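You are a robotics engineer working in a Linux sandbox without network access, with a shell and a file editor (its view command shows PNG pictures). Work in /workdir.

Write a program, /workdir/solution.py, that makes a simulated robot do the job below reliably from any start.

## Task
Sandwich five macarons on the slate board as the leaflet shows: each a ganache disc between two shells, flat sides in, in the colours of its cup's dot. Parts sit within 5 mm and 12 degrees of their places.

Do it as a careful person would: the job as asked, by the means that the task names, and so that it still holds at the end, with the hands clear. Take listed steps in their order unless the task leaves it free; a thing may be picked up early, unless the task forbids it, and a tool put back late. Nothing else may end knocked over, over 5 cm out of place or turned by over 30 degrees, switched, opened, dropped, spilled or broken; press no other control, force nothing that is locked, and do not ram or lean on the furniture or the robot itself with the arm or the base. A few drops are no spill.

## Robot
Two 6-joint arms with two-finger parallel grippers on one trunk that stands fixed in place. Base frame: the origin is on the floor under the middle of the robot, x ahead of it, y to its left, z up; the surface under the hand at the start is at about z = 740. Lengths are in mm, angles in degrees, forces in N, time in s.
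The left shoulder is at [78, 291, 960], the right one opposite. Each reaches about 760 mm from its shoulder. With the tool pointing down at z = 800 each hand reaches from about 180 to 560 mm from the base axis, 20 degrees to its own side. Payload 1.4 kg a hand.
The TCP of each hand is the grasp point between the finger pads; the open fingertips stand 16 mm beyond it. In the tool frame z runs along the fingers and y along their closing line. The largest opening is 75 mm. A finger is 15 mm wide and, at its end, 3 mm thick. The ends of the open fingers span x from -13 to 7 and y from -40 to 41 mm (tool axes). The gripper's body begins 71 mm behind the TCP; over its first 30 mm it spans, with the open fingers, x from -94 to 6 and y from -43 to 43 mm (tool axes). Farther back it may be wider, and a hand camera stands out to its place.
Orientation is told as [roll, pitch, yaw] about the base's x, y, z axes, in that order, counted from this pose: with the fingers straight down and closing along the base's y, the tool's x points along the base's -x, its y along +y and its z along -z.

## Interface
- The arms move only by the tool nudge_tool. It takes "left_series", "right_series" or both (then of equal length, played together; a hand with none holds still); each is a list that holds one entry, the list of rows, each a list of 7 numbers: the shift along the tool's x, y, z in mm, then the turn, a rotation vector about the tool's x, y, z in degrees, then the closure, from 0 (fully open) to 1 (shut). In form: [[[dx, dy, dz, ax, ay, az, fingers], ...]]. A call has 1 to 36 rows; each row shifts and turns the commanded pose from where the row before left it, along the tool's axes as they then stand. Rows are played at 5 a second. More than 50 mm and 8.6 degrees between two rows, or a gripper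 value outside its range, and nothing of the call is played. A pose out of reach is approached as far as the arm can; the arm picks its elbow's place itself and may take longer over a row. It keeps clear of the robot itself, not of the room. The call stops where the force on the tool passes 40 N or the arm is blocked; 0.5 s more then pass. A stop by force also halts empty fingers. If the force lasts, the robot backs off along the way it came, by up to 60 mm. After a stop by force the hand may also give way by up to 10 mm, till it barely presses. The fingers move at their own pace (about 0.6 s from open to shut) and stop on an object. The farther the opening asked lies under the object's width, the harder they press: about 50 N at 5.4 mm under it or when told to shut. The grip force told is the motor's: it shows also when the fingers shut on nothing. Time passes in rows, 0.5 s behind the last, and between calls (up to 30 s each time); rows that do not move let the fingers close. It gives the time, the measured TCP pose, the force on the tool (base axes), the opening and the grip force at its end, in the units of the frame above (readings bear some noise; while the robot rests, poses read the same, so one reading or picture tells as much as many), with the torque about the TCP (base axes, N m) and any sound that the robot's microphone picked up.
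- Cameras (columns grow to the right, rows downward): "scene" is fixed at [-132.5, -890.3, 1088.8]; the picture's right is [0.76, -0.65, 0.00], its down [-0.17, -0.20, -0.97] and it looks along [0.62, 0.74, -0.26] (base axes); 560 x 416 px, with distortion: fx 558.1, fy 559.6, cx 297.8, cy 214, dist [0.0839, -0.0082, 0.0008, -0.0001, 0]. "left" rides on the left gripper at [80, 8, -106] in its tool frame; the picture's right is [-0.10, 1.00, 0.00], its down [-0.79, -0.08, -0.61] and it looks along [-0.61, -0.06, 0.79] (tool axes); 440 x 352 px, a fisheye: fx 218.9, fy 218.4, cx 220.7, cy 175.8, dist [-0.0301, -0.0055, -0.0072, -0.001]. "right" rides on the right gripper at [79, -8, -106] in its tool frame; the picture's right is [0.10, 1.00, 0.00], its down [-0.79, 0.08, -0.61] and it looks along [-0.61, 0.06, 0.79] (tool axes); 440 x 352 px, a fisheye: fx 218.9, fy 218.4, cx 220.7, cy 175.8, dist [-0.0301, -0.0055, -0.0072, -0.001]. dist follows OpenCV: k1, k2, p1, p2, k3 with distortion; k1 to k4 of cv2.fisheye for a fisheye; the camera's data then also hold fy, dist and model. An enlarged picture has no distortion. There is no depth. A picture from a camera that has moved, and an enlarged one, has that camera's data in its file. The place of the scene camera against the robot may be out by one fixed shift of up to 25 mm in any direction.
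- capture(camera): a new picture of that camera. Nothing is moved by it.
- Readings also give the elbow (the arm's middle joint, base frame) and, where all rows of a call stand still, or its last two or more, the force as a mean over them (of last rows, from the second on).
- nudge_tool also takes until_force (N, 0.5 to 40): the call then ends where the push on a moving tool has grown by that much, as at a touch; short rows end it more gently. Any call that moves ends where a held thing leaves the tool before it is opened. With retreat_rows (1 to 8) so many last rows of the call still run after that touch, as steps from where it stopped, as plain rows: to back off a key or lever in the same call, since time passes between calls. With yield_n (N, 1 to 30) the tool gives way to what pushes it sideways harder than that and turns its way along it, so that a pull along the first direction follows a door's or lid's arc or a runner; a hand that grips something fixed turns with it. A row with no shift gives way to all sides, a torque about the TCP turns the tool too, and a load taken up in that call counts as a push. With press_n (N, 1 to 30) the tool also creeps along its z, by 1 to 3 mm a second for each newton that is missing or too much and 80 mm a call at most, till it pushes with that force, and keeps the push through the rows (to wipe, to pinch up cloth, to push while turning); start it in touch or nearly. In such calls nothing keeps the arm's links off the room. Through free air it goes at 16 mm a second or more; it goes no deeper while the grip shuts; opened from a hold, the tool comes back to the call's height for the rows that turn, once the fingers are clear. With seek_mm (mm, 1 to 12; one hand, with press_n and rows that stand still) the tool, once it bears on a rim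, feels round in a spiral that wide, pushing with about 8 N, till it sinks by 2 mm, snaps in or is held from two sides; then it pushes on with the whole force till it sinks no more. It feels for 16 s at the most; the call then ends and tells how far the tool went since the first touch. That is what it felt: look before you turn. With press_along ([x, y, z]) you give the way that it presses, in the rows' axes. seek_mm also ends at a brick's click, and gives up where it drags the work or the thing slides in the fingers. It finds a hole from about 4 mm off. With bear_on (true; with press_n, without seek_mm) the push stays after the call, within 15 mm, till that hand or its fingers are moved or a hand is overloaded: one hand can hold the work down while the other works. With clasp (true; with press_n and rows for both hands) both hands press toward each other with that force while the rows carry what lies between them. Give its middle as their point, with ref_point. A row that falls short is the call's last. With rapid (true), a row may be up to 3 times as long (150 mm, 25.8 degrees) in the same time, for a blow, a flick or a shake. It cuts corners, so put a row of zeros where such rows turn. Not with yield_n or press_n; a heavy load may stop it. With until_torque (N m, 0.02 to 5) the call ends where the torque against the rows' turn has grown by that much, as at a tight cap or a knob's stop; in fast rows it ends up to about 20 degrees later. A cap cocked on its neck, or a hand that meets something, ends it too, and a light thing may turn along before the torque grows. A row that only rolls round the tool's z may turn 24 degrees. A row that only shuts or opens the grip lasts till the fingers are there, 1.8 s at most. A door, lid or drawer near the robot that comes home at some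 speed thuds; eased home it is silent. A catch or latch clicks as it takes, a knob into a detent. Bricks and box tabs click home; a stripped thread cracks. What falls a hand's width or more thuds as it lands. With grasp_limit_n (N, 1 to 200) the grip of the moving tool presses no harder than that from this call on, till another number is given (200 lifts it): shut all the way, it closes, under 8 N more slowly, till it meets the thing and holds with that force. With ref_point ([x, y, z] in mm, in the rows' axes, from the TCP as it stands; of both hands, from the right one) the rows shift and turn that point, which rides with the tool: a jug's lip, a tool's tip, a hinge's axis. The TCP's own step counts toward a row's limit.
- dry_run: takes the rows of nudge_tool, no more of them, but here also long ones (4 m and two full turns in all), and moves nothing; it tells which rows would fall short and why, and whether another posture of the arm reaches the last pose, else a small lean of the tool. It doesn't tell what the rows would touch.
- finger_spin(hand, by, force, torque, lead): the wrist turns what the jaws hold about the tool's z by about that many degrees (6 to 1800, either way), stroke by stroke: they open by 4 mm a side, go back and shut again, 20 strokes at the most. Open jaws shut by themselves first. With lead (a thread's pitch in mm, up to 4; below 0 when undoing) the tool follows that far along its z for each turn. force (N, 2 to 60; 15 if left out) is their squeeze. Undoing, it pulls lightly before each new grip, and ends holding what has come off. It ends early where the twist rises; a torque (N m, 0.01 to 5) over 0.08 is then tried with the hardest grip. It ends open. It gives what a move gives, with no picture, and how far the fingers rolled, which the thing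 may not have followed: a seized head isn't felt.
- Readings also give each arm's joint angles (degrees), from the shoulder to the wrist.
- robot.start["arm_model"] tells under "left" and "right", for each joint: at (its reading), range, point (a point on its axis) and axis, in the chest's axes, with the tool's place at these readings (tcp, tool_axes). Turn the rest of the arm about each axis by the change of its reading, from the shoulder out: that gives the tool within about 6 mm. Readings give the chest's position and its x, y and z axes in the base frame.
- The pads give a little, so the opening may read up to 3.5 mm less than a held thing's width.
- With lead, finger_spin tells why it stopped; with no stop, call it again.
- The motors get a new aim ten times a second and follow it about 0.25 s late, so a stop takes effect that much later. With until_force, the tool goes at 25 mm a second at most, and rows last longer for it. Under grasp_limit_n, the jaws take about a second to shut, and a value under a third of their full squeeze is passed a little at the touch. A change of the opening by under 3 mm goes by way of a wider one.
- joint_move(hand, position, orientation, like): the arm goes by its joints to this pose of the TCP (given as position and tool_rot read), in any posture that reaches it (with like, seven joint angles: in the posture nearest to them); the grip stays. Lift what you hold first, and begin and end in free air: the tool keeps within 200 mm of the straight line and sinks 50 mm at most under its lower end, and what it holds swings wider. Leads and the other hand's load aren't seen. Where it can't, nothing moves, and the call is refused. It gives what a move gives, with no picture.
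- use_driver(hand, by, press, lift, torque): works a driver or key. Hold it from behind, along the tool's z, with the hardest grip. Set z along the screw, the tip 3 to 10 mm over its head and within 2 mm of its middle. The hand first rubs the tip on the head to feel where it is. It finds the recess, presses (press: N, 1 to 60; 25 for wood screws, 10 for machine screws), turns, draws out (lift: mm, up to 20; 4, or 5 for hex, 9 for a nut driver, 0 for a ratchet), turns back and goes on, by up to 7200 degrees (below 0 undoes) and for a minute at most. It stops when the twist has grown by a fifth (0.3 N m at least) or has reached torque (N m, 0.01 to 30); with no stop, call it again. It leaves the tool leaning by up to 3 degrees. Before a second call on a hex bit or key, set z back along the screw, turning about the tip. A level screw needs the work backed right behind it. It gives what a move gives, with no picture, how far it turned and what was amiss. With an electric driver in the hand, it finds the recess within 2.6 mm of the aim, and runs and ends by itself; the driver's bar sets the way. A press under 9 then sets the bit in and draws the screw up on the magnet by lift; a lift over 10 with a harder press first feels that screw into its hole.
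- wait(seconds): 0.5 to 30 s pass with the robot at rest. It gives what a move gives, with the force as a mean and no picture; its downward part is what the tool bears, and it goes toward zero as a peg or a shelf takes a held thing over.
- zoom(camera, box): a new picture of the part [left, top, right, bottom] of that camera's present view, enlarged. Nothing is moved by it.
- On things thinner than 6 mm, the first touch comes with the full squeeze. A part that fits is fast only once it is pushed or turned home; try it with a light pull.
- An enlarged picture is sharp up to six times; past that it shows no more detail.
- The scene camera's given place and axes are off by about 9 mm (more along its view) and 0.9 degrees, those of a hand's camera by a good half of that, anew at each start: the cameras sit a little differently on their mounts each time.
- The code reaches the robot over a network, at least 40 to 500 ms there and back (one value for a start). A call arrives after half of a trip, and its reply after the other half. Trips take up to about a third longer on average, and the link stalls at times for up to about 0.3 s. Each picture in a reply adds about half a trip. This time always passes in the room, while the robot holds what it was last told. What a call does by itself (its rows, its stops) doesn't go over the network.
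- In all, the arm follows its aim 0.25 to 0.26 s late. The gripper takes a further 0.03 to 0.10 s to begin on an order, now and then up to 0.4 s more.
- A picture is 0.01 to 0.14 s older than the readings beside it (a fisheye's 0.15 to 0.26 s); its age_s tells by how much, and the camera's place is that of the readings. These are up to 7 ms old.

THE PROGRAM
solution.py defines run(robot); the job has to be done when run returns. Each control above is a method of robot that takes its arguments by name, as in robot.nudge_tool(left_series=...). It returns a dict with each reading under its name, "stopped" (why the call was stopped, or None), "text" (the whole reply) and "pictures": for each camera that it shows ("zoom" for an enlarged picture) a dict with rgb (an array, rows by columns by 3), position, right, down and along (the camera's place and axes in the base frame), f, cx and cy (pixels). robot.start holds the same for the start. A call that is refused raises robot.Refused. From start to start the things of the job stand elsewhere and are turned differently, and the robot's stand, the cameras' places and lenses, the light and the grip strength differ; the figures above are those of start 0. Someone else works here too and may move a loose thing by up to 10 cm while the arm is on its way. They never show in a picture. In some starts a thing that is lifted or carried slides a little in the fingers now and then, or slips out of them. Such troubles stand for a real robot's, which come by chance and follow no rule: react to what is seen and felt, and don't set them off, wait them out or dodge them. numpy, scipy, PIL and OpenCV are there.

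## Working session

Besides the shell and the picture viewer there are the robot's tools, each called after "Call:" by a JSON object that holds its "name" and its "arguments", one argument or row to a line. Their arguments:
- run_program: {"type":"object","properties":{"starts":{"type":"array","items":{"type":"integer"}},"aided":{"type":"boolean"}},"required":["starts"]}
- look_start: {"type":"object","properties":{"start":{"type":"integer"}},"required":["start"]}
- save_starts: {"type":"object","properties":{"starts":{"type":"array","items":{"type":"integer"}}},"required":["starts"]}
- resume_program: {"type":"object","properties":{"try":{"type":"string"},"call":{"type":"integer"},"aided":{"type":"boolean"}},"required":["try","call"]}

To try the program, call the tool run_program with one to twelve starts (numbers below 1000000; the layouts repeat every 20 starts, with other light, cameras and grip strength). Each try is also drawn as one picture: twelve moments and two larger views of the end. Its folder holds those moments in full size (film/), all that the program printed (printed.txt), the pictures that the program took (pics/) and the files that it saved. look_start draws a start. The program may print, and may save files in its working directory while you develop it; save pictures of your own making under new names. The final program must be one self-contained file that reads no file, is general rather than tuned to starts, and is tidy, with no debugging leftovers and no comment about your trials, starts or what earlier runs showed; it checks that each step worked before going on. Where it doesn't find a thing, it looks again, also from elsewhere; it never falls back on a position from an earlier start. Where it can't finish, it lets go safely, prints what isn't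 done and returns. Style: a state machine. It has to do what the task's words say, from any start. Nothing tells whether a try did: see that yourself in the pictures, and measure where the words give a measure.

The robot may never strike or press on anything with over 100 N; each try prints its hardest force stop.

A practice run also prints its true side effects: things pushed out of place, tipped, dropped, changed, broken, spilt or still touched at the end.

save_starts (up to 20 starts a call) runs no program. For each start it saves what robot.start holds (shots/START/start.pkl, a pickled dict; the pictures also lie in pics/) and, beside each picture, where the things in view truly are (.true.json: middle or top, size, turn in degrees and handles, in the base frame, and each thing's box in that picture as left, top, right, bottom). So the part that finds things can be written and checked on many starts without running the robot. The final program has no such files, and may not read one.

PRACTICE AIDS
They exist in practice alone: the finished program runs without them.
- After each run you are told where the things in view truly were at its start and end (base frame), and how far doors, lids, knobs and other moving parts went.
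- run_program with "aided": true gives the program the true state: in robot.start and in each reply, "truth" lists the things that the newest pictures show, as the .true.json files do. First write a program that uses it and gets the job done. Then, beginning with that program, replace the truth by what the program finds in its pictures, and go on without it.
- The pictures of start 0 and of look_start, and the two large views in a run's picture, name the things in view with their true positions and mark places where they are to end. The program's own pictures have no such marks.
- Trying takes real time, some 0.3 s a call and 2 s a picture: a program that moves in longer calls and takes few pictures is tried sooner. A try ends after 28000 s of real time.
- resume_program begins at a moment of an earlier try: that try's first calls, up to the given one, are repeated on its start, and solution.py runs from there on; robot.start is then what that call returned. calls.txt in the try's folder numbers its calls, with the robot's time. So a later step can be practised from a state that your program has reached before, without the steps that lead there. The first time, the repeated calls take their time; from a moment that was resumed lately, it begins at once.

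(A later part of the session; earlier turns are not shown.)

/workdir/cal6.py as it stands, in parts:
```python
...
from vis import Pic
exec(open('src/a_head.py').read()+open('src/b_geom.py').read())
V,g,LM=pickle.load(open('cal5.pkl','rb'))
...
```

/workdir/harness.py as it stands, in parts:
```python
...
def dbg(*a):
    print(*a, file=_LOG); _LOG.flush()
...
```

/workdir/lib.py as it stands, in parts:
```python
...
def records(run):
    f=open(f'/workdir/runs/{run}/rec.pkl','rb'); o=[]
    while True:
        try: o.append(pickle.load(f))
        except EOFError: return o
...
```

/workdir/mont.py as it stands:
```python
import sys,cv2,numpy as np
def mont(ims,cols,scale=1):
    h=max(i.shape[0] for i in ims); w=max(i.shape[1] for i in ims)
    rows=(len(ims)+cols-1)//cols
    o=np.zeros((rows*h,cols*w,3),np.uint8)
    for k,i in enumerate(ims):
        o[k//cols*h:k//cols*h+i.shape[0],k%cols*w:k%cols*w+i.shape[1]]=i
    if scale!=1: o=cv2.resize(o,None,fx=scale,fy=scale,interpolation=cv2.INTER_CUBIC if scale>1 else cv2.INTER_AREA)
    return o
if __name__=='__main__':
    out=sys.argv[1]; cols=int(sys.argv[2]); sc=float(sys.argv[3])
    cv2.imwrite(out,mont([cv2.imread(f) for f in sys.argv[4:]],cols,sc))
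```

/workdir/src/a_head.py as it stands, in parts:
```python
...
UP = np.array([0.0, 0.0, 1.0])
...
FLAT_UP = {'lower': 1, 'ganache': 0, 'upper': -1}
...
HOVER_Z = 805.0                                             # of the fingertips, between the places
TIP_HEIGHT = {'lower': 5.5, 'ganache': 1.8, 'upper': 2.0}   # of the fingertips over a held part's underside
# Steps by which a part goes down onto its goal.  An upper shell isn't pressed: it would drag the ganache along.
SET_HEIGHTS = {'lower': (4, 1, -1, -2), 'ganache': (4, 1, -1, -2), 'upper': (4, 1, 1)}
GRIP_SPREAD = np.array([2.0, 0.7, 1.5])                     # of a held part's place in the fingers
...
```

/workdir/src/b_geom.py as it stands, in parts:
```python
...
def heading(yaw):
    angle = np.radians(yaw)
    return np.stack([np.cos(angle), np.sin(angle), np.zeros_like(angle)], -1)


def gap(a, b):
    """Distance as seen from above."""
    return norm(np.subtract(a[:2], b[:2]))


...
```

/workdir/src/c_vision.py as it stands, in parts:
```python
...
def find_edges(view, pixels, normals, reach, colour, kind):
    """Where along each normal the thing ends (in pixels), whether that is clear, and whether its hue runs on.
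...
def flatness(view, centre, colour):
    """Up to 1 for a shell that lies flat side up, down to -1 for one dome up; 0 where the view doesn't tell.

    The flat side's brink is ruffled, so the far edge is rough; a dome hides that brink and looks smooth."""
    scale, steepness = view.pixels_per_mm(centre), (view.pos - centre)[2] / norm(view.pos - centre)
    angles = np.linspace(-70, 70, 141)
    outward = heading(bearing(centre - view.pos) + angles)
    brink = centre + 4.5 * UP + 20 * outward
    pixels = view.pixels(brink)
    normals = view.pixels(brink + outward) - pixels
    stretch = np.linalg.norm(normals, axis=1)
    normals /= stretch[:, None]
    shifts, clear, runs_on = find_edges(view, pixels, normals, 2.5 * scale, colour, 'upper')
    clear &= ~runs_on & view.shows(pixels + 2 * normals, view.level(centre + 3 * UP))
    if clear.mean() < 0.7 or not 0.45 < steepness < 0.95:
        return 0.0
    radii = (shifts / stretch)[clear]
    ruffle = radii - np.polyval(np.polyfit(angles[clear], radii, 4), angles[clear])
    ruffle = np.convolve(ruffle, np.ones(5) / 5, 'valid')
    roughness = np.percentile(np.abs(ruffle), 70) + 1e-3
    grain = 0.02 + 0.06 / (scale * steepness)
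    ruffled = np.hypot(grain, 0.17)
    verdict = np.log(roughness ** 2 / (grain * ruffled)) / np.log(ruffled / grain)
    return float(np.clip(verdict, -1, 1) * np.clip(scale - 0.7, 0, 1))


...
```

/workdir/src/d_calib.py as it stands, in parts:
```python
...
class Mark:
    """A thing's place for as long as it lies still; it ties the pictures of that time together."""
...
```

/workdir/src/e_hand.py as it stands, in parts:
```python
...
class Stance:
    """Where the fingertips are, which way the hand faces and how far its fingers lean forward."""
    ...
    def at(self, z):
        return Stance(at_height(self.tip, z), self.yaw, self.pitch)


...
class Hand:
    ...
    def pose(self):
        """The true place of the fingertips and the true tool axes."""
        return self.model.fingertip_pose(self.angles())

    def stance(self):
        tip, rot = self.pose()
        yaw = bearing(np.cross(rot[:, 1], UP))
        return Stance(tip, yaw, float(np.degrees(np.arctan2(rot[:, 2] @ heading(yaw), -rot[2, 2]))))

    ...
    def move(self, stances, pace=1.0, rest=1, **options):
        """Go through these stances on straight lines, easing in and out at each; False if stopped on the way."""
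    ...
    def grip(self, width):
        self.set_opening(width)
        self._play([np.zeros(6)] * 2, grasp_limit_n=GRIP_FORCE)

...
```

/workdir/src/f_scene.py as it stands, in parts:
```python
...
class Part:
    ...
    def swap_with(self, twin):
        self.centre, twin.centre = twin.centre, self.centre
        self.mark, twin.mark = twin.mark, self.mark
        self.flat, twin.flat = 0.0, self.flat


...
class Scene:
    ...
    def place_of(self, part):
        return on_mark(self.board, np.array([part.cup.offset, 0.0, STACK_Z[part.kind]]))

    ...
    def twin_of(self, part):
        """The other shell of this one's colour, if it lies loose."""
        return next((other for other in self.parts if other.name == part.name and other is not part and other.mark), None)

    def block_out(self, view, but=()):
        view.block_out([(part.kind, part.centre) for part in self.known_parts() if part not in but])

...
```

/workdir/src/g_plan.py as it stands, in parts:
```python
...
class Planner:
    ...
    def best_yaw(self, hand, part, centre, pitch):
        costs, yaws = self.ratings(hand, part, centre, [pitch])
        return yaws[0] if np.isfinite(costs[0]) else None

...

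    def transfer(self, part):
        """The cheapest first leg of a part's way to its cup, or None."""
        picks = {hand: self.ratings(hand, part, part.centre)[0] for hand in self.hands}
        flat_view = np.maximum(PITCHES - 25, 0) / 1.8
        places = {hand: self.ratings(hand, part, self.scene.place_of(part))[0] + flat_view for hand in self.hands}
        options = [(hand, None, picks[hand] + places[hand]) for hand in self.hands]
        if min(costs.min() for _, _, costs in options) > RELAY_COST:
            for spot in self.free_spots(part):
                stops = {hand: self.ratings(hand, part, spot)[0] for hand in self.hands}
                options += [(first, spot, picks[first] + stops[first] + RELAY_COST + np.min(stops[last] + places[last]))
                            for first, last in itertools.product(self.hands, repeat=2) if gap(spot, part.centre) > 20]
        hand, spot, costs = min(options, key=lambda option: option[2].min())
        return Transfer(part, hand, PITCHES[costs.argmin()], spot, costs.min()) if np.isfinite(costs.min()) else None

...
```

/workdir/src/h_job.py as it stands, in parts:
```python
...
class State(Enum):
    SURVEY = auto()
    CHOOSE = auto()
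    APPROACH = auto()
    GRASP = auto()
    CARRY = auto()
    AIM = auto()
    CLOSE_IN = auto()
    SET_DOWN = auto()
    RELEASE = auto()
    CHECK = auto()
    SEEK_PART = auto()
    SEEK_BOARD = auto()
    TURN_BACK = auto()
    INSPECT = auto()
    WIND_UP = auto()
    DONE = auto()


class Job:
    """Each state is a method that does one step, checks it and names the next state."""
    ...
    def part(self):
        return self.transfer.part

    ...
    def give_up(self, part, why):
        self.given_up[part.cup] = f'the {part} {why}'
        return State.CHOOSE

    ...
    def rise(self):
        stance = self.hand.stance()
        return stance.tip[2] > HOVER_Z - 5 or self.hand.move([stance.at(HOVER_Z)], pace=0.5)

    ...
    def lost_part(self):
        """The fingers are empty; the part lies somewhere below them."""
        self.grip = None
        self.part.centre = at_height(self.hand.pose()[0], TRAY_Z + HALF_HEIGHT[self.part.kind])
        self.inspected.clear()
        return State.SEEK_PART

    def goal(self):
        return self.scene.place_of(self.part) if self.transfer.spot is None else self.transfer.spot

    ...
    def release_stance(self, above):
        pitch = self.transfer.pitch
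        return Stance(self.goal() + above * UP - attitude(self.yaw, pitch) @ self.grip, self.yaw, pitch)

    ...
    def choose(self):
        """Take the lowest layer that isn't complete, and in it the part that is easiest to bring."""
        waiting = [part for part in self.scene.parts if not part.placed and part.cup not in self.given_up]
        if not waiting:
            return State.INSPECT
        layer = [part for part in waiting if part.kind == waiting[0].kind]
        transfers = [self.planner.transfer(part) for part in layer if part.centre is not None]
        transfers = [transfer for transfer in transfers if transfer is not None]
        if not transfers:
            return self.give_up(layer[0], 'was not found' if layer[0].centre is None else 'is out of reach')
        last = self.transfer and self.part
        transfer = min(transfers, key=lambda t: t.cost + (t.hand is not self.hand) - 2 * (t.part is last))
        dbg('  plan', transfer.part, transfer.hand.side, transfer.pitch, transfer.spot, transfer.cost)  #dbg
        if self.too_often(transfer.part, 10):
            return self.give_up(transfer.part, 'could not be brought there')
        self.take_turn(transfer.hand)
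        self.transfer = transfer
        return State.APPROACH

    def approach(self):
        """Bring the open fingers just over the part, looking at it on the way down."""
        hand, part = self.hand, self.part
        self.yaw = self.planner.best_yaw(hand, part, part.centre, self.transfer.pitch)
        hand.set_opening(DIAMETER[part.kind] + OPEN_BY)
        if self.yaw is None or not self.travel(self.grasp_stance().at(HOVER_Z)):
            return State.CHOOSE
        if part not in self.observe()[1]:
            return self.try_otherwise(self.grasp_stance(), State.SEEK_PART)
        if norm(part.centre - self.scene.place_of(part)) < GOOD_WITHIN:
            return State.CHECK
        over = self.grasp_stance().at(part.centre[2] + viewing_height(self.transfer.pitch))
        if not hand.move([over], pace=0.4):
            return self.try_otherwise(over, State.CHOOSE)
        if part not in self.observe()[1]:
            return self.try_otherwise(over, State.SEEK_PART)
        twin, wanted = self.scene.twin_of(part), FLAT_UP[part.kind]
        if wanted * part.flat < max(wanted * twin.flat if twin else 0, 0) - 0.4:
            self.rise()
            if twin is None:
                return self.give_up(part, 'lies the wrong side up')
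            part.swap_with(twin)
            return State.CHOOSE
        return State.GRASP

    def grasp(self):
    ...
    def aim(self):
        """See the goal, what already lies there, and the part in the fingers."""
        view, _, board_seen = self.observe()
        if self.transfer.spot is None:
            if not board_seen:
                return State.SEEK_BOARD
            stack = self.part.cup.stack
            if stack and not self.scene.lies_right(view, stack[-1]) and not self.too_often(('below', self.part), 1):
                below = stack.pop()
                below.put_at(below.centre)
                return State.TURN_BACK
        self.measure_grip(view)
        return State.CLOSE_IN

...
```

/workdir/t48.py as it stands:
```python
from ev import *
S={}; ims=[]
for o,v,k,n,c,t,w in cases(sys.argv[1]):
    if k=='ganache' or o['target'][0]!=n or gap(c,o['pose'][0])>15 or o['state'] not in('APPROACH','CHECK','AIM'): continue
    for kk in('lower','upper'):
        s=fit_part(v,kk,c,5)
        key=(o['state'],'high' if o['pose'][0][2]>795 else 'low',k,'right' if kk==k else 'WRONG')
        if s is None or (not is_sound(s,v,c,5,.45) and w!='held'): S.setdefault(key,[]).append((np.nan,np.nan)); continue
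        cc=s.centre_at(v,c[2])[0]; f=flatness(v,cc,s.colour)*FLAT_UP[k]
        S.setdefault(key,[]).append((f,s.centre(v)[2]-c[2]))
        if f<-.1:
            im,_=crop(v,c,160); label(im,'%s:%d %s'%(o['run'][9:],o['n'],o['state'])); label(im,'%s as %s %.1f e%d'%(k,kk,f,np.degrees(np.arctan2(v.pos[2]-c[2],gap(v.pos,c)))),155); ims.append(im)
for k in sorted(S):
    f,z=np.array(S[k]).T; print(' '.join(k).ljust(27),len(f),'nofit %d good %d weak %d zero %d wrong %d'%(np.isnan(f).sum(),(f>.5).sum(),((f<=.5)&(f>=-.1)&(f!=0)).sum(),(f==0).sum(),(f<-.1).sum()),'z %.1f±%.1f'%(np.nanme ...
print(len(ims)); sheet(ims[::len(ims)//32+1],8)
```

View /workdir/v/a.png

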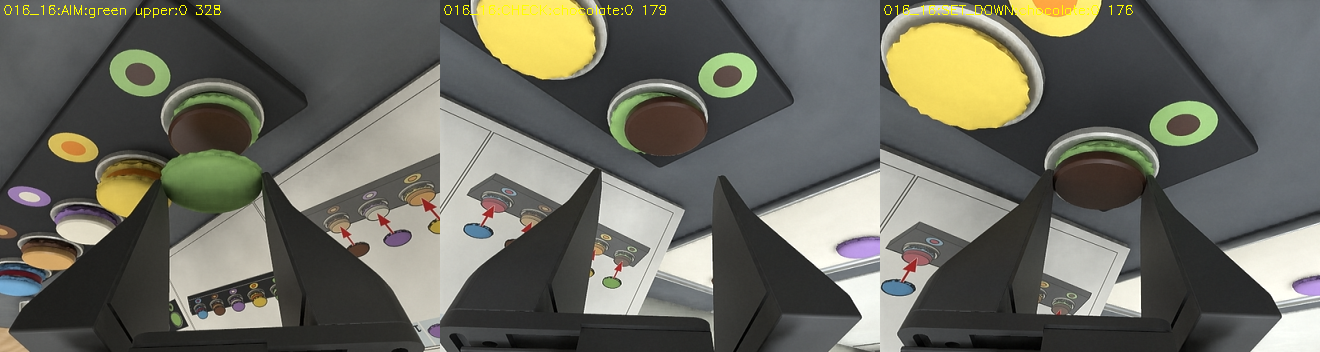

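```bash
cd /workdir; python3 - <<'EOF'
def sub(f,a,b):
    s=open(f).read(); assert s.count(a)==1,(f,a,s.count(a)); open(f,'w').write(s.replace(a,b))
sub('src/c_vision.py',"brink = centre + 4.5 * UP + 20 * outward","brink = centre + 3 * UP + 19.7 * outward")
sub('src/c_vision.py',"find_edges(view, pixels, normals, 2.5 * scale, colour, 'upper')","find_edges(view, pixels, normals, 3.5 * scale, colour, 'upper')")
sub('src/a_head.py',"'ganache': 1.8, 'upper': 2.0}","'ganache': 3.0, 'upper': 3.0}")
sub('src/a_head.py',"'ganache': (4, 1, -1, -2)","'ganache': (4, 1, -1)")
sub('src/f_scene.py','''    def block_out(self, view, but=()):
''','''    def is_upside_down(self, part):
        """Whether a shell seems to lie the wrong side up for its layer, or its twin more surely the right side."""
        twin, wanted = self.twin_of(part), FLAT_UP[part.kind]
        return wanted * part.flat < max(wanted * twin.flat if twin else 0, 0) - 0.4

    def blocks_a_cup(self, part):
        return part.centre is not None and any(gap(part.centre, self.place_of(other)) < 46 for other in self.parts)

    def block_out(self, view, but=()):
''')
sub('src/g_plan.py','''    def transfer(self, part):
        """The cheapest first leg of a part's way to its cup, or None."""
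''','''    def transfer(self, part, aside=False):
        """The cheapest first leg of a part's way to its cup, or None.  If aside, it leads to a free spot."""
''')
sub('src/g_plan.py','''        options = [(hand, None, picks[hand] + places[hand]) for hand in self.hands]
''','''        options = [(hand, None, picks[hand] + places[hand] + (np.inf if aside else 0)) for hand in self.hands]
''')
sub('src/h_job.py','''        """Take the lowest layer that isn't complete, and in it the part that is easiest to bring."""
''','''        """Take the part that is easiest to bring in the lowest open layer; but first clear the cups of later parts."""
''')
sub('src/h_job.py','''        transfers = [self.planner.transfer(part) for part in layer if part.centre is not None]
        transfers = [transfer for transfer in transfers if transfer is not None]
''','''        strays = [part for part in waiting if part not in layer and self.scene.blocks_a_cup(part)]
        transfers = (list(filter(None, (self.planner.transfer(part, aside=True) for part in strays)))
                     or list(filter(None, (self.planner.transfer(part) for part in layer if part.centre is not None))))
''')
sub('src/h_job.py','''        twin, wanted = self.scene.twin_of(part), FLAT_UP[part.kind]
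        if wanted * part.flat < max(wanted * twin.flat if twin else 0, 0) - 0.4:
            self.rise()
            if twin is None:
                return self.give_up(part, 'lies the wrong side up')
            part.swap_with(twin)
            return State.CHOOSE
        return State.GRASP
''','''        on_tray = not self.scene.blocks_a_cup(part)
        return State.SWAP if (on_tray or part.kind == 'lower') and self.scene.is_upside_down(part) else State.GRASP

    def swap(self):
        """The shell lies the wrong side up for its layer: it changes roles with the other one of its colour."""
        self.rise()
        twin = self.scene.twin_of(self.part)
        if twin is None:
            return self.give_up(self.part, 'lies the wrong side up')
        self.part.swap_with(twin)
        return State.CHOOSE
''')
sub('src/h_job.py','''    GRASP = auto()
''','''    SWAP = auto()
    GRASP = auto()
''')
sub('src/h_job.py','''            return State.SEEK_BOARD
        off = gap''','''            return State.SEEK_BOARD
        if part.kind == 'lower' and self.scene.is_upside_down(part):
            return State.SWAP
        off = gap''')
EOF
python3 t48.py '01[56]*' | grep -v AIM; for r in runs/01[2-6]_*; do grep -l SEEK_BOARD $r/log.txt; done; cat build.py; cat src/d_calib.py | sed -n 1,135p
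```

```text
APPROACH high lower WRONG   92 nofit 0 good 90 weak 2 zero 0 wrong 0 z 2.4±1.4
APPROACH high lower right   92 nofit 0 good 89 weak 3 zero 0 wrong 0 z -0.3±0.7
APPROACH high upper WRONG   94 nofit 0 good 91 weak 3 zero 0 wrong 0 z -2.4±1.0
APPROACH high upper right   94 nofit 0 good 94 weak 0 zero 0 wrong 0 z 0.8±0.8
APPROACH low lower WRONG    87 nofit 0 good 87 weak 0 zero 0 wrong 0 z 2.1±1.1
APPROACH low lower right    87 nofit 0 good 87 weak 0 zero 0 wrong 0 z -0.3±0.8
APPROACH low upper WRONG    98 nofit 0 good 66 weak 26 zero 0 wrong 6 z -3.0±1.4
APPROACH low upper right    98 nofit 0 good 86 weak 11 zero 0 wrong 1 z 0.1±0.7
CHECK high lower WRONG      107 nofit 5 good 101 weak 1 zero 0 wrong 0 z 3.7±1.3
CHECK high lower right      107 nofit 0 good 106 weak 1 zero 0 wrong 0 z 0.5±1.2
CHECK high upper WRONG      220 nofit 0 good 166 weak 20 zero 3 wrong 31 z -1.4±1.0
CHECK high upper right      220 nofit 0 good 167 weak 17 zero 0 wrong 36 z 1.1±0.9
CHECK low lower WRONG       1 nofit 0 good 1 weak 0 zero 0 wrong 0 z 2.9±0.0
CHECK low lower right       1 nofit 0 good 1 weak 0 zero 0 wrong 0 z 2.8±0.0
187
runs/012_start15/log.txt
runs/012_start8/log.txt
import glob,sys
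src=''.join(open(f).read() for f in sorted(glob.glob('/workdir/src/*.py')))
if len(sys.argv)>1 and sys.argv[1]=='final':
    src=''.join(l for l in src.splitlines(True) if not l.rstrip().endswith('#dbg'))
else:
    src+=''.join(open(f).read() for f in sys.argv[1:])+open('/workdir/harness.py').read()
compile(src,'solution.py','exec'); open('/workdir/solution.py','w').write(src); print(len(src.splitlines()),'lines')


# --------------------------------------------------------------- calibration

@dataclass(eq=False)
class Mark:
    """A thing's place for as long as it lies still; it ties the pictures of that time together."""
    centre: np.ndarray
    yaw: float = 0.0
    anchor: np.ndarray = None       # its place as the leading hand sees it


class Calibration:
    """What one arm's readings truly mean, learnt from the pictures of its camera.

    The flaws are: joint offsets, the sag of three joints under load, shift and lean of the
    arm's base, turn and shift of the camera's mount.  Each picture also has a small drift."""

    USUAL = np.r_[np.zeros(6), 0.06, 0.08, 0.5, np.zeros(11)]
    SPREAD = np.r_[[3.5] * 6, 0.05, 0.06, 0.3, [8] * 3, [1.2] * 2, [0.6] * 3, [5] * 3]
    DRIFT = np.r_[[0.15] * 3, [0.5] * 3]
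    RECENT = 10

    def __init__(self, chain, mount_pos, mount_rot, leads):
        self.chain, self.mount_pos, self.mount_rot, self.leads = chain, mount_pos, mount_rot, leads
        self.flaws, self.drift = self.USUAL.copy(), np.zeros(6)
        self.survey, self.recent = [], []
        self.fingertips = None

    def _loads(self, q):
        """Gravity's torque on shoulder, elbow and wrist, in N m."""
        tcp, rot, points, axes = self.chain.forward(q)
        shoulder, elbow, wrist, knuckle = np.moveaxis(points, -2, 0)[1:5]
        masses = [(1.5, (shoulder + elbow) / 2), (1.0, (elbow + wrist) / 2), (0.4, knuckle),
                  (0.9, tcp + rot @ [-44, 0, -110])]
        return np.stack([sum(np.sum(np.cross(place - points[..., j, :], -0.00981 * mass * UP) * axes[..., j, :], -1)
                             for mass, place in masses[j - 1:]) for j in (1, 2, 3)], -1)

    def _tool(self, q, flaws, drift):
        sag = (flaws[..., 6:9] * self._loads(q)) @ np.eye(6)[1:4]
        tcp, rot = self.chain.forward(q + flaws[..., :6] + sag)[:2]
        lean = turn(flaws[..., 12:14] @ np.eye(3)[:2])
        tcp = self.chain.shoulder + apply(lean, tcp - self.chain.shoulder) + flaws[..., 9:12]
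        return tcp + drift[..., 3:], turn(drift[..., :3]) @ lean @ rot

    def _mount(self, flaws):
        return self.mount_pos + flaws[..., 17:20], self.mount_rot @ turn(flaws[..., 14:17])

    def fingertip_pose(self, q):
        """Where the fingertips truly are at these readings, and the true tool axes."""
        tcp, rot = self._tool(q, self.flaws, self.drift)
        return tcp + rot @ FINGERTIP, rot

    def readings_for(self, tip, rot, rounds=3):
        """The TCP and tool axes that are read when the fingertips truly have this pose."""
        read_pos, read_rot = tip - rot @ FINGERTIP, rot
        for _ in range(rounds):
            q = self.chain.inverse(read_pos, read_rot)[0]
            reached_pos, reached_rot = self.chain.forward(q)[:2]
            true_tip, true_rot = self.fingertip_pose(q)
            read_rot = rot @ flip(true_rot) @ reached_rot
            read_pos = reached_pos + (tip - rot @ FINGERTIP) - (true_tip - true_rot @ FINGERTIP)
        return read_pos, read_rot

    def place(self, view):
        """Give a view its true pose and the shape of the gripper in it."""
        tcp, rot = self._tool(view.q, self.flaws, view.drift)
        mount_pos, mount_rot = self._mount(self.flaws)
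        view.pos, view.rot = tcp + rot @ mount_pos, rot @ mount_rot
        fingers = [(corners + [0, view.opening / 2, 0]) * [1, side, 1] for corners in FINGER_ENDS for side in (1, -1)]
        view.gripper = [tcp + corners @ rot.T for corners in fingers + [GRIPPER_BODY]]

    def learn(self, view):
        """Add a picture taken at work; from now on its drift counts."""
        if view.sightings:
            self.recent = self.recent[1 - self.RECENT:] + [view]
            self.solve((6, 3, 3))
        self.drift = view.drift

    def solve(self, tolerances=(30, 15, 8, 5, 3, 3)):
        """Fit flaws, drifts and marks to all sightings; those many spreads off count little."""
        views = self.survey + self.recent
        owners = np.array([i for i, view in enumerate(views) for _ in view.sightings], int)
        sightings = [sighting for view in views for sighting in view.sightings]
        if not sightings:
            return
        marks = list(dict.fromkeys(sighting.mark for sighting in sightings))
        targets = np.array([marks.index(sighting.mark) for sighting in sightings])
        anchored = [i for i, mark in enumerate(marks) if mark.anchor is not None and not self.leads]
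        anchors = np.reshape([marks[i].anchor for i in anchored], (-1, 3))
        spots, measured, weights = (np.array([getattr(sighting, name) for sighting in sightings])
                                    for name in ('spot', 'local', 'weights'))
        q = np.array([view.q for view in views])
        places = np.ravel([[*mark.centre[:2], mark.yaw] for mark in marks])
        usual = np.r_[self.USUAL, np.zeros(6 * len(views)), places]
        spread = np.r_[self.SPREAD, np.tile(self.DRIFT, len(views)), np.full(len(places), 200.0)]

        def unpack(values):
            flaws, drifts, poses = np.split(values, [20, 20 + 6 * len(views)], 1)
            return flaws[:, None], drifts.reshape(len(values), -1, 6), poses.reshape(len(values), -1, 3)

        def misses(values):
            flaws, drifts, poses = unpack(values)
            tcp, rot = self._tool(q, flaws, drifts)
            mount_pos, mount_rot = self._mount(flaws)
            camera_pos, camera_rot = tcp + apply(rot, mount_pos), rot @ mount_rot
            points = (poses * [1, 1, 0])[:, targets] + apply(turn(poses[..., 2:] * UP)[:, targets], spots)
            local = apply(flip(camera_rot)[:, owners], points - camera_pos[:, owners])
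            found = [apply(weights, local - measured), (poses[:, anchored] - anchors) / [2, 2, 0.7]]
            if self.fingertips is not None:
                found.append((apply(flip(mount_rot), FINGERTIP - mount_pos) - self.fingertips) / 0.2)
            return np.concatenate(found, 1)

        values = np.r_[self.flaws, np.ravel([view.drift for view in views]), places]
        flaws, drifts, poses = unpack(robust_fit(misses, values, usual, spread, tolerances)[None])
        self.flaws = flaws[0, 0]
        for view, drift in zip(views, drifts[0]):
            view.drift = drift
            self.place(view)
        for mark, pose in zip(marks, poses[0]):
            mark.centre, mark.yaw = at_height(pose, 0), pose[2]
            if self.leads:
                mark.anchor = pose


def robust_fit(misses, values, usual, spread, tolerances):
    """Gauss-Newton with a prior.  misses maps a stack of values to a stack of rows of three."""
    probes = np.vstack([np.zeros(len(values)), 1e-4 * np.diag(spread)])
    for tolerance in tolerances:
        rows = misses(values + probes)
        rows = rows / np.sqrt(1 + np.sum(rows[0] ** 2, -1, keepdims=True) / tolerance ** 2)
        jac = (rows[1:] - rows[0]).reshape(len(values), -1) / 1e-4
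        slope = jac @ rows[0].ravel() + (values - usual) / spread
        values = values - spread * np.linalg.solve(jac @ jac.T + np.eye(len(values)), slope)
    return values
```

```bash
cd /workdir; python3 - <<'EOF'
from lib import *
C=Counter()
for d in sorted(glob.glob('runs/01[2-6]_*')):
    for i,(n,kw,r) in enumerate(records(d[5:])):
        if r.get('stopped'): print(d,i,r['stopped'][:150])
        for k in r:
            if not k.startswith(('left_','right_')) and k not in('clock','stopped','text','pictures','truth'): C[k,str(r[k])[:60] if 'sound' in k or 'heard' in k else '']+=1
print(C)
EOF
grep -B12 "== SEEK_PART" runs/016_start11/log.txt | grep move | cut -c1-200
```

```text
runs/012_start0 94 stopped in row 2 (right hand): the force on the tool changed by as much as was asked; the commanded pose now lies on the row's line, as far along as t
runs/012_start0 111 stopped in row 2 (right hand): the force on the tool changed by as much as was asked; the commanded pose now lies on the row's line, as far along as t
runs/012_start13 116 stopped in row 2 (right hand): the force on the tool changed by as much as was asked; the commanded pose now lies on the row's line, as far along as t
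runs/012_start13 298 stopped in row 4 (left hand): the held thing left the tool; the commanded pose is now the measured one
runs/012_start15 194 stopped in row 3 (right hand): the force on the tool changed by as much as was asked; the commanded pose now lies on the row's line, as far along as t
runs/012_start3 142 stopped in row 12 (right hand): the held thing left the tool; the commanded pose is now the measured one
runs/012_start6 105 stopped in row 2 (left hand): the held thing left the tool; the commanded pose is now the measured one
runs/012_start6 135 stopped in row 3 (right hand): the force on the tool changed by as much as was asked; the commanded pose now lies on the row's line, as far along as t
runs/012_start6 225 stopped in row 2 (right hand): the force on the tool changed by as much as was asked; the commanded pose now lies on the row's line, as far along as t
runs/012_start8 83 stopped in row 3 (left hand): the force on the tool changed by as much as was asked; the commanded pose now lies on the row's line, as far along as th
runs/012_start8 122 stopped in row 2 (right hand): the force on the tool changed by as much as was asked; the commanded pose now lies on the row's line, as far along as t
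runs/012_start8 315 stopped in row 2 (right hand): the force on the tool changed by as much as was asked; the commanded pose now lies on the row's line, as far along as t
runs/015_start17 155 stopped in row 2 (left hand): the force on the tool changed by as much as was asked; the commanded pose now lies on the row's line, as far along as th
runs/015_start2 94 stopped in row 2 (right hand): the force on the tool changed by as much as was asked; the commanded pose now lies on the row's line, as far along as t
runs/015_start26 135 stopped in row 3 (right hand): the force on the tool changed by as much as was asked; the commanded pose now lies on the row's line, as far along as t
runs/015_start26 237 stopped in row 2 (right hand): the force on the tool changed by as much as was asked; the commanded pose now lies on the row's line, as far along as t
runs/015_start28 185 stopped in row 2 (right hand): the force on the tool changed by as much as was asked; the commanded pose now lies on the row's line, as far along as t
runs/015_start9 239 stopped in row 2 (right hand): the force on the tool changed by as much as was asked; the commanded pose now lies on the row's line, as far along as t
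runs/016_start10 134 stopped in row 2 (right hand): the force on the tool changed by as much as was asked; the commanded pose now lies on the row's line, as far along as t
runs/016_start11 118 stopped in row 2 (right hand): the force on the tool changed by as much as was asked; the commanded pose now lies on the row's line, as far along as t
runs/016_start14 120 stopped in row 2 (right hand): the force on the tool changed by as much as was asked; the commanded pose now lies on the row's line, as far along as t
runs/016_start18 94 stopped in row 2 (right hand): the force on the tool changed by as much as was asked; the commanded pose now lies on the row's line, as far along as t
runs/016_start18 112 stopped in row 2 (right hand): the force on the tool changed by as much as was asked; the commanded pose now lies on the row's line, as far along as t
runs/016_start19 132 stopped in row 2 (right hand): the force on the tool changed by as much as was asked; the commanded pose now lies on the row's line, as far along as t
runs/016_start33 139 stopped in row 2 (right hand): the force on the tool changed by as much as was asked; the commanded pose now lies on the row's line, as far along as t
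runs/016_start5 113 stopped in row 2 (right hand): the force on the tool changed by as much as was asked; the commanded pose now lies on the row's line, as far along as t
runs/016_start5 151 stopped in row 2 (right hand): the force on the tool changed by as much as was asked; the commanded pose now lies on the row's line, as far along as t
Counter({('chest position', ''): 9497, ('chest axes', ''): 9497, ("right joints allow a turn about the tool's z of", ''): 6076, ('1.62 times; it has an f, cx and cy of its own', ''): 4063, ("left joints allow a turn about the tool's z of", ''): 3370, ('taken', ''): 873, ('arm_model', ''): 32, ('stopped in row 2 (right hand)', ''): 19, ('stopped in row 3 (right hand)', ''): 3, ('stopped in row 2 (left hand)', ''): 2, ('stopped in row 4 (left hand)', ''): 1, ('stopped in row 12 (right hand)', ''): 1, ('stopped in row 3 (left hand)', ''): 1})
 move l 3 {'until_force': 12} t 112.0 F [-1.3, 1.2, 0.7] w 54.2 0.1  
 move l 2 {'until_force': 12} t 113.1 F [0.0, 0.3, 1.0] w 54.2 0.1  
 move l 2 {'grasp_limit_n': 10} t 119.0 F [-0.5, -0.3, 5.5] w 36.7 5.9  
 move l 5 {} t 121.2 F [0.1, 0.2, 0.3] w 13.7 0.0  
```

```bash
cd /workdir; for s in 13 3 6; do echo "-- $s"; grep -B7 -A14 "held thing left" runs/012_start$s/log.txt | grep -E "==|move|find" | cut -c1-110 | head -14; done
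```

```text
-- 13
 move l 2 {'until_force': 12} t 455.0 F [-3.6, -1.8, 11.8] w 53.6 0.2  
 move l 2 {'until_force': 12} t 456.2 F [-2.2, -1.1, 15.7] w 53.6 0.1  
 move l 2 {'grasp_limit_n': 10} t 458.4 F [-2.2, 0.5, 18.2] w 38.1 9.5  
== CARRY green upper shell
 move l 5 {} t 459.9 F [-0.1, 0.0, 0.6] w 27.4 0.1 stopped in row 4 (left hand): the held thing left the tool;
== SEEK_PART green upper shell
 move l 4 {} t 461.7 F [0.1, 0.1, -0.6] w 0.0 42.6  
 move l 3 {} t 463.2 F [-0.7, -0.4, -0.9] w 75.1 0.0  
  find green upper shell [427.7 302.8   0. ] 1.63 0.18
== CHOOSE green upper shell
== APPROACH green upper shell
 move l 3 {} t 466.9 F [-1.6, 0.1, -0.2] w 54.0 0.0  
-- 3
== GRASP yellow lower shell
 move r 3 {'until_force': 12} t 229.5 F [3.8, 3.2, -0.6] w 54.6 0.0  
 move r 2 {'grasp_limit_n': 10} t 231.8 F [3.5, 2.7, 0.9] w 39.5 12.7  
== CARRY yellow lower shell
 move r 5 {} t 233.8 F [1.1, 0.2, -1.4] w 39.5 13.0  
 move r 12 {} t 238.0 F [0.6, 1.0, -0.2] w 19.0 0.0 stopped in row 12 (right hand): the held thing left the to
== SEEK_PART yellow lower shell
 move r 3 {} t 239.6 F [0.3, 0.0, -1.1] w 75.0 0.0  
  find yellow lower shell [ 425.5 -241.6    0. ] 2.78 0.24
== CHOOSE yellow lower shell
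== APPROACH yellow lower shell
 move r 7 {} t 244.1 F [-0.6, -0.8, 0.2] w 54.1 0.0  
-- 6
== GRASP purple lower shell
 move l 2 {'until_force': 12} t 149.8 F [0.8, -1.5, -0.1] w 54.0 0.2  
 move l 3 {'until_force': 12} t 151.1 F [0.2, -1.8, -0.3] w 54.0 0.0  
 move l 2 {'grasp_limit_n': 10} t 152.9 F [-1.4, 1.7, 0.2] w 40.0 7.7 stopped in row 2 (left hand): the held t
== CARRY purple lower shell
 move l 4 {} t 154.5 F [0.0, -0.4, -1.2] w 40.0 7.4  
 move l 2 {} t 155.6 F [-1.1, 3.4, 0.1] w 40.0 6.8  
== AIM purple lower shell
 move l 4 {} t 157.5 F [2.4, -3.2, -0.1] w 40.0 7.6  
```

```bash
cd /workdir; cat > x_fault.py <<'EOF'


# ---- fault injection (development only)
_carry = Job.carry
def _faulty_carry(self):
    if not hasattr(self, 'rng'):
        self.rng = np.random.default_rng(int(abs(self.robot.start['left_position'][0] * 1e3 + self.robot.start['right_position'][1] * 10)))
        self.carries = 0
        self.drops = set(self.rng.choice(np.arange(2, 20), 5, replace=False))
        a = self.rng.uniform(0, 360)
        b = Mark(self.scene.board.centre + self.rng.uniform(25, 70) * heading(a), self.scene.board.yaw + self.rng.uniform(-15, 15))
        dbg('  FAULT board', b.centre - self.scene.board.centre, b.yaw - self.scene.board.yaw)
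        self.scene.board, self.scene.board_mark = b, Mark(b.centre, b.yaw)
    self.carries += 1
    if self.carries in self.drops:
        self.rise()
        self.yaw = self.planner.best_yaw(self.hand, self.part, self.goal(), self.transfer.pitch)
        route = self.yaw is not None and self.planner.route(self.hand, self.release_stance(0).at(HOVER_Z), self.part)
        if route:
            a, b = ([self.hand.stance()] + route)[-2:]
            f = max(1 - self.rng.uniform(0, 150) / max(gap(a.tip, b.tip), 1), 0)
            self.hand.move(route[:-1] + [Stance(a.tip + f * (b.tip - a.tip), a.yaw + f * (b.yaw - a.yaw), b.pitch)])
            self.hand.grip(48); self.hand.grip(0)
            dbg('  FAULT drop', self.part, self.hand.pose()[0], 'from goal', gap(self.hand.pose()[0], self.goal()))
            return self.lost_part()
    return _carry(self)
Job.carry = _faulty_carry
EOF
python3 build.py x_fault.py
```

```text
1881 lines
```

Call:
{"name": "run_program", "arguments": {
  "starts": [0,3,6,8,11,13],
  "aided": true
}}

```text
start 0: the program ran to its end; ended at 894 s after 566 calls; force stops 0; side effects: none; picture: runs/017_start0/film.png
truly, at the start (base frame, mm): slate board middle [382.0, -238.0, 749.0], turned -107.0 degrees; green shell middle [515.0, 88.0, 749.0], turned 85.0 degrees; chocolate ganache disc middle [464.0, -582.0, 748.0], turned -105.0 degrees; green shell middle [522.0, 156.0, 749.0], turned -95.0 degrees; yellow shell middle [315.0, 108.0, 749.0], turned 85.0 degrees; mango ganache disc middle [401.0, -506.0, 748.0], turned -103.0 degrees; yellow shell middle [322.0, 175.0, 749.0], turned -95.0 degrees; purple shell middle [449.0, 95.0, 749.0], turned 85.0 degrees; vanilla ganache disc middle [399.0, -564.0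, 748.0], turned -105.0 degrees; purple shell middle [455.0, 162.0, 749.0], turned -95.0 degrees; brown shell middle [582.0, 82.0, 749.0], turned 85.0 degrees; caramel ganache disc middle [546.0, -535.0, 748.0], turned -105.0 degrees; brown shell middle [589.0, 150.0, 749.0], turned -95.0 degrees; blue shell middle [382.0, 101.0, 749.0], turned 85.0 degrees; raspberry ganache disc middle [481.0, -518.0, 748.0], turned -105.0 degrees; blue shell middle [388.0, 169.0, 749.0], turned -95.0 degrees
truly, at the end (base frame, mm): slate board middle [382.0, -238.0, 749.0], turned -107.0 degrees; green shell middle [434.0, -115.0, 759.0], turned 91.0 degrees; chocolate ganache disc middle [437.0, -112.0, 768.0], turned -46.0 degrees; green shell middle [433.0, -115.0, 778.0], turned -126.0 degrees; yellow shell middle [414.0, -178.0, 759.0], turned 45.0 degrees; mango ganache disc middle [413.0, -177.0, 768.0], turned -53.0 degrees; yellow shell middle [465.0, -63.0, 745.0], turned -64.0 degrees; purple shell middle [395.0, -241.0, 759.0], turned 50.0 degrees; vanilla ganache disc middle [397.0, -240.0, 768.0], turned -51.0 degrees; purple shell middle [394.0, -241.0, 778.0], turned -161.0 degrees; brown shell middle [376.0, -304.0, 759.0], turned 71.0 degrees; caramel ganache disc middle [378.0, -305.0, 768.0], turned -80.0 degrees; brown shell middle [375.0, -305.0, 778.0], turned 120.0 degrees; blue shell middle [356.0, -368.0, 759.0], turned 15.0 degrees; raspberry ganache disc middle [354.0, -367.0, 768.0], turned -91.0 degrees; blue shell middle [340.0, -295.0, 765.0], turned -144.0 degrees
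Not done: the yellow upper shell is not in its place; the yellow upper shell lies the wrong side up.
Not done: the blue upper shell is not in its place; the blue upper shell was lost from sight.

start 3: the program ran to its end; ended at 1140 s after 621 calls; force stops 0; side effects: none; picture: runs/017_start3/film.png
truly, at the start (base frame, mm): slate board middle [432.0, -184.0, 749.0], turned 83.0 degrees; green shell middle [617.0, 113.0, 749.0], turned 99.0 degrees; chocolate ganache disc middle [448.0, -533.0, 748.0], turned -101.0 degrees; green shell middle [607.0, 180.0, 749.0], turned -81.0 degrees; yellow shell middle [418.0, 83.0, 749.0], turned 99.0 degrees; mango ganache disc middle [394.0, -456.0, 748.0], turned -101.0 degrees; yellow shell middle [408.0, 150.0, 749.0], turned -81.0 degrees; purple shell middle [551.0, 103.0, 749.0], turned 99.0 degrees; vanilla ganache disc middle [382.0, -521.0, 748.0], turned -101.0 degrees; purple shell middle [540.0, 170.0, 749.0], turned -81.0 degrees; brown shell middle [683.0, 123.0, 749.0], turned 99.0 degrees; caramel ganache disc middle [526.0, -480.0, 748.0], turned -101.0 degrees; brown shell middle [673.0, 190.0, 749.0], turned -81.0 degrees; blue shell middle [484.0, 93.0, 749.0], turned 99.0 degrees; raspberry ganache disc middle [467.0, -479.0, 748.0], turned 78.0 degrees; blue shell middle [459.0, 170.0, 749.0], turned 96.0 degrees
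truly, at the end (base frame, mm): slate board middle [432.0, -184.0, 749.0], turned 83.0 degrees; green shell middle [404.0, -314.0, 759.0], turned 40.0 degrees; chocolate ganache disc middle [404.0, -315.0, 768.0], turned -70.0 degrees; green shell middle [405.0, -315.0, 778.0], turned -117.0 degrees; yellow shell middle [412.0, -248.0, 759.0], turned 60.0 degrees; mango ganache disc middle [411.0, -249.0, 768.0], turned -68.0 degrees; yellow shell middle [410.0, -249.0, 778.0], turned -125.0 degrees; purple shell middle [419.0, -183.0, 759.0], turned 55.0 degrees; vanilla ganache disc middle [422.0, -181.0, 768.0], turned -51.0 degrees; purple shell middle [419.0, -182.0, 778.0], turned -124.0 degrees; brown shell middle [426.0, -117.0, 759.0], turned 84.0 degrees; caramel ganache disc middle [428.0, -118.0, 768.0], turned -54.0 degrees; brown shell middle [427.0, -116.0, 778.0], turned -119.0 degrees; blue shell middle [434.0, -52.0, 759.0], turned 98.0 degrees; raspberry ganache disc middle [434.0, -52.0, 768.0], turned 115.0 degrees; blue shell middle [433.0, -51.0, 778.0], turned 72.0 degrees

start 6: the program ran to its end; ended at 991 s after 632 calls; force stops 0; side effects: none; picture: runs/017_start6/film.png
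truly, at the start (base frame, mm): slate board middle [322.0, -170.0, 749.0], turned 106.0 degrees; green shell middle [547.0, 89.0, 749.0], turned 94.0 degrees; chocolate ganache disc middle [421.0, -598.0, 748.0], turned -91.0 degrees; green shell middle [543.0, 156.0, 749.0], turned -86.0 degrees; yellow shell middle [347.0, 75.0, 749.0], turned 94.0 degrees; mango ganache disc middle [356.0, -530.0, 748.0], turned -91.0 degrees; yellow shell middle [342.0, 143.0, 749.0], turned -86.0 degrees; purple shell middle [481.0, 84.0, 749.0], turned 94.0 degrees; vanilla ganache disc middle [354.0, -596.0, 748.0], turned -91.0 degrees; purple shell middle [476.0, 152.0, 749.0], turned -86.0 degrees; brown shell middle [614.0, 93.0, 749.0], turned 94.0 degrees; caramel ganache disc middle [486.0, -523.0, 748.0], turned 11.0 degrees; brown shell middle [610.0, 161.0, 749.0], turned -86.0 degrees; blue shell middle [414.0, 80.0, 749.0], turned 94.0 degrees; raspberry ganache disc middle [429.0, -523.0, 748.0], turned 90.0 degrees; blue shell middle [409.0, 147.0, 749.0], turned -86.0 degrees
truly, at the end (base frame, mm): slate board middle [323.0, -170.0, 749.0], turned 106.0 degrees; green shell middle [347.0, -300.0, 759.0], turned 22.0 degrees; chocolate ganache disc middle [348.0, -300.0, 768.0], turned -51.0 degrees; green shell middle [346.0, -300.0, 778.0], turned -152.0 degrees; yellow shell middle [329.0, -236.0, 759.0], turned 55.0 degrees; mango ganache disc middle [329.0, -236.0, 769.0], turned -99.0 degrees; yellow shell middle [329.0, -238.0, 778.0], turned 170.0 degrees; purple shell middle [310.0, -173.0, 759.0], turned 87.0 degrees; vanilla ganache disc middle [311.0, -172.0, 768.0], turned -1.0 degrees; purple shell middle [310.0, -173.0, 778.0], turned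 -131.0 degrees; brown shell middle [292.0, -110.0, 759.0], turned 10.0 degrees; caramel ganache disc middle [292.0, -110.0, 768.0], turned 81.0 degrees; brown shell middle [292.0, -111.0, 778.0], turned -149.0 degrees; blue shell middle [273.0, -47.0, 759.0], turned 99.0 degrees; raspberry ganache disc middle [274.0, -47.0, 768.0], turned -170.0 degrees; blue shell middle [276.0, -47.0, 778.0], turned -138.0 degrees

start 8: the program ran to its end; ended at 807 s after 576 calls; force stops 0; side effects: none; picture: runs/017_start8/film.png
truly, at the start (base frame, mm): slate board middle [312.0, -147.0, 749.0], turned -71.0 degrees; green shell middle [467.0, 145.0, 749.0], turned 83.0 degrees; chocolate ganache disc middle [297.0, -542.0, 748.0], turned -90.0 degrees; green shell middle [476.0, 212.0, 749.0], turned -97.0 degrees; yellow shell middle [268.0, 170.0, 749.0], turned 83.0 degrees; mango ganache disc middle [228.0, -490.0, 748.0], turned -94.0 degrees; yellow shell middle [276.0, 237.0, 749.0], turned -97.0 degrees; purple shell middle [401.0, 153.0, 749.0], turned 83.0 degrees; vanilla ganache disc middle [230.0, -542.0, 748.0], turned -90.0 degrees; purple shell middle [409.0, 221.0, 749.0], turned -97.0 degrees; brown shell middle [534.0, 136.0, 749.0], turned 83.0 degrees; caramel ganache disc middle [364.0, -476.0, 748.0], turned -90.0 degrees; brown shell middle [542.0, 204.0, 749.0], turned -97.0 degrees; blue shell middle [334.0, 161.0, 749.0], turned 83.0 degrees; raspberry ganache disc middle [297.0, -476.0, 748.0], turned -90.0 degrees; blue shell middle [343.0, 229.0, 749.0], turned -97.0 degrees
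truly, at the end (base frame, mm): slate board middle [312.0, -147.0, 749.0], turned -71.0 degrees; green shell middle [282.0, -18.0, 759.0], turned 20.0 degrees; chocolate ganache disc middle [282.0, -17.0, 768.0], turned -20.0 degrees; green shell middle [266.0, 172.0, 749.0], turned -85.0 degrees; yellow shell middle [304.0, -80.0, 759.0], turned 38.0 degrees; mango ganache disc middle [288.0, -95.0, 768.0], turned -75.0 degrees; yellow shell middle [311.0, -74.0, 770.0], turned -124.0 degrees; purple shell middle [325.0, -143.0, 759.0], turned 43.0 degrees; vanilla ganache disc middle [324.0, -146.0, 768.0], turned 16.0 degrees; purple shell middle [409.0, 221.0, 749.0], turned -97.0 degrees; brown shell middle [345.0, -205.0, 759.0], turned 25.0 degrees; caramel ganache disc middle [348.0, -205.0, 768.0], turned -13.0 degrees; brown shell middle [346.0, -206.0, 778.0], turned -163.0 degrees; blue shell middle [366.0, -268.0, 759.0], turned 29.0 degrees; raspberry ganache disc middle [365.0, -268.0, 768.0], turned -49.0 degrees; blue shell middle [366.0, -268.0, 778.0], turned -163.0 degrees
Not done: the vanilla ganache is not in its place; the vanilla ganache was lost from sight.
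Not done: the green upper shell is not in its place; the green upper shell could not be aimed at its cup.
Not done: the yellow upper shell is not in its place; the yellow upper shell was lost from sight.
Not done: the purple upper shell is not in its place; the vanilla ganache was lost from sight.

start 11: the program ran to its end; ended at 768 s after 501 calls; force stops 0; side effects: none; picture: runs/017_start11/film.png
truly, at the start (base frame, mm): slate board middle [387.0, -198.0, 749.0], turned -78.0 degrees; green shell middle [478.0, 139.0, 749.0], turned 81.0 degrees; chocolate ganache disc middle [468.0, -533.0, 748.0], turned -84.0 degrees; green shell middle [488.0, 207.0, 749.0], turned -99.0 degrees; yellow shell middle [279.0, 171.0, 749.0], turned 81.0 degrees; mango ganache disc middle [377.0, -467.0, 748.0], turned -111.0 degrees; yellow shell middle [275.0, 248.0, 749.0], turned 57.0 degrees; purple shell middle [412.0, 150.0, 749.0], turned 81.0 degrees; vanilla ganache disc middle [403.0, -558.0, 748.0], turned -27.0 degrees; purple shell middle [422.0, 217.0, 749.0], turned -99.0 degrees; brown shell middle [544.0, 129.0, 749.0], turned 81.0 degrees; caramel ganache disc middle [527.0, -460.0, 748.0], turned -84.0 degrees; brown shell middle [555.0, 196.0, 749.0], turned -99.0 degrees; blue shell middle [345.0, 160.0, 749.0], turned 81.0 degrees; raspberry ganache disc middle [461.0, -467.0, 748.0], turned -84.0 degrees; blue shell middle [356.0, 228.0, 749.0], turned -99.0 degrees
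truly, at the end (base frame, mm): slate board middle [387.0, -198.0, 749.0], turned -78.0 degrees; green shell middle [374.0, -59.0, 761.0], turned 31.0 degrees; chocolate ganache disc middle [380.0, -89.0, 763.0], turned -32.0 degrees; green shell middle [489.0, 207.0, 749.0], turned -99.0 degrees; yellow shell middle [386.0, -131.0, 759.0], turned 45.0 degrees; mango ganache disc middle [385.0, -132.0, 768.0], turned -104.0 degrees; yellow shell middle [386.0, -131.0, 778.0], turned 62.0 degrees; purple shell middle [400.0, -196.0, 759.0], turned 52.0 degrees; purple shell middle [398.0, -196.0, 778.0], turned -151.0 degrees; brown shell middle [413.0, -261.0, 759.0], turned 11.0 degrees; caramel ganache disc middle [414.0, -260.0, 768.0], turned -60.0 degrees; brown shell middle [414.0, -259.0, 778.0], turned -163.0 degrees; blue shell middle [427.0, -325.0, 759.0], turned 19.0 degrees; raspberry ganache disc middle [426.0, -326.0, 768.0], turned -65.0 degrees; blue shell middle [425.0, -325.0, 778.0], turned -172.0 degrees; folded t-shirt middle [148.0, 585.0, 771.0], turned -89.0 degrees
Not done: the chocolate ganache is not in its place; the chocolate ganache was lost from sight.
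Not done: the green upper shell is not in its place; the chocolate ganache was lost from sight.

start 13: the program ran to its end; ended at 781 s after 451 calls; force stops 0; side effects: none; picture: runs/017_start13/film.png
truly, at the start (base frame, mm): slate board middle [339.0, -118.0, 749.0], turned -87.0 degrees; green shell middle [418.0, 216.0, 749.0], turned 86.0 degrees; chocolate ganache disc middle [424.0, -485.0, 748.0], turned -93.0 degrees; green shell middle [422.0, 301.0, 749.0], turned 63.0 degrees; yellow shell middle [218.0, 229.0, 749.0], turned 86.0 degrees; mango ganache disc middle [361.0, -415.0, 748.0], turned -93.0 degrees; yellow shell middle [222.0, 297.0, 749.0], turned -94.0 degrees; purple shell middle [351.0, 221.0, 749.0], turned 86.0 degrees; vanilla ganache disc middle [357.0, -481.0, 748.0], turned -93.0 degrees; purple shell middle [356.0, 288.0, 749.0], turned -94.0 degrees; brown shell middle [485.0, 212.0, 749.0], turned 86.0 degrees; caramel ganache disc middle [494.0, -422.0, 748.0], turned -93.0 degrees; brown shell middle [490.0, 280.0, 749.0], turned -94.0 degrees; blue shell middle [285.0, 225.0, 749.0], turned 86.0 degrees; raspberry ganache disc middle [428.0, -419.0, 748.0], turned -93.0 degrees; blue shell middle [289.0, 293.0, 749.0], turned -94.0 degrees
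truly, at the end (base frame, mm): slate board middle [339.0, -118.0, 749.0], turned -87.0 degrees; green shell middle [345.0, 14.0, 759.0], turned 56.0 degrees; chocolate ganache disc middle [344.0, 14.0, 768.0], turned -18.0 degrees; green shell middle [345.0, 14.0, 778.0], turned 18.0 degrees; yellow shell middle [349.0, -54.0, 781.0], turned -157.0 degrees; mango ganache disc middle [349.0, -52.0, 772.0], turned -32.0 degrees; yellow shell middle [349.0, -52.0, 763.0], turned 158.0 degrees; purple shell middle [357.0, 61.0, 753.0], turned 70.0 degrees; vanilla ganache disc middle [357.0, -481.0, 748.0], turned -93.0 degrees; purple shell middle [356.0, 288.0, 749.0], turned -94.0 degrees; brown shell middle [355.0, -183.0, 759.0], turned 35.0 degrees; caramel ganache disc middle [355.0, -182.0, 768.0], turned -57.0 degrees; brown shell middle [368.0, -157.0, 771.0], turned -148.0 degrees; blue shell middle [359.0, -249.0, 759.0], turned 27.0 degrees; raspberry ganache disc middle [357.0, -249.0, 768.0], turned -66.0 degrees; blue shell middle [359.0, -251.0, 778.0], turned 117.0 degrees
Not done: the purple lower shell is not in its place; the purple lower shell was lost from sight.
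Not done: the vanilla ganache is not in its place; the purple lower shell was lost from sight.
Not done: the purple upper shell is not in its place; the purple lower shell was lost from sight.
Not done: the brown upper shell is not in its place; the brown upper shell was lost from sight.
```

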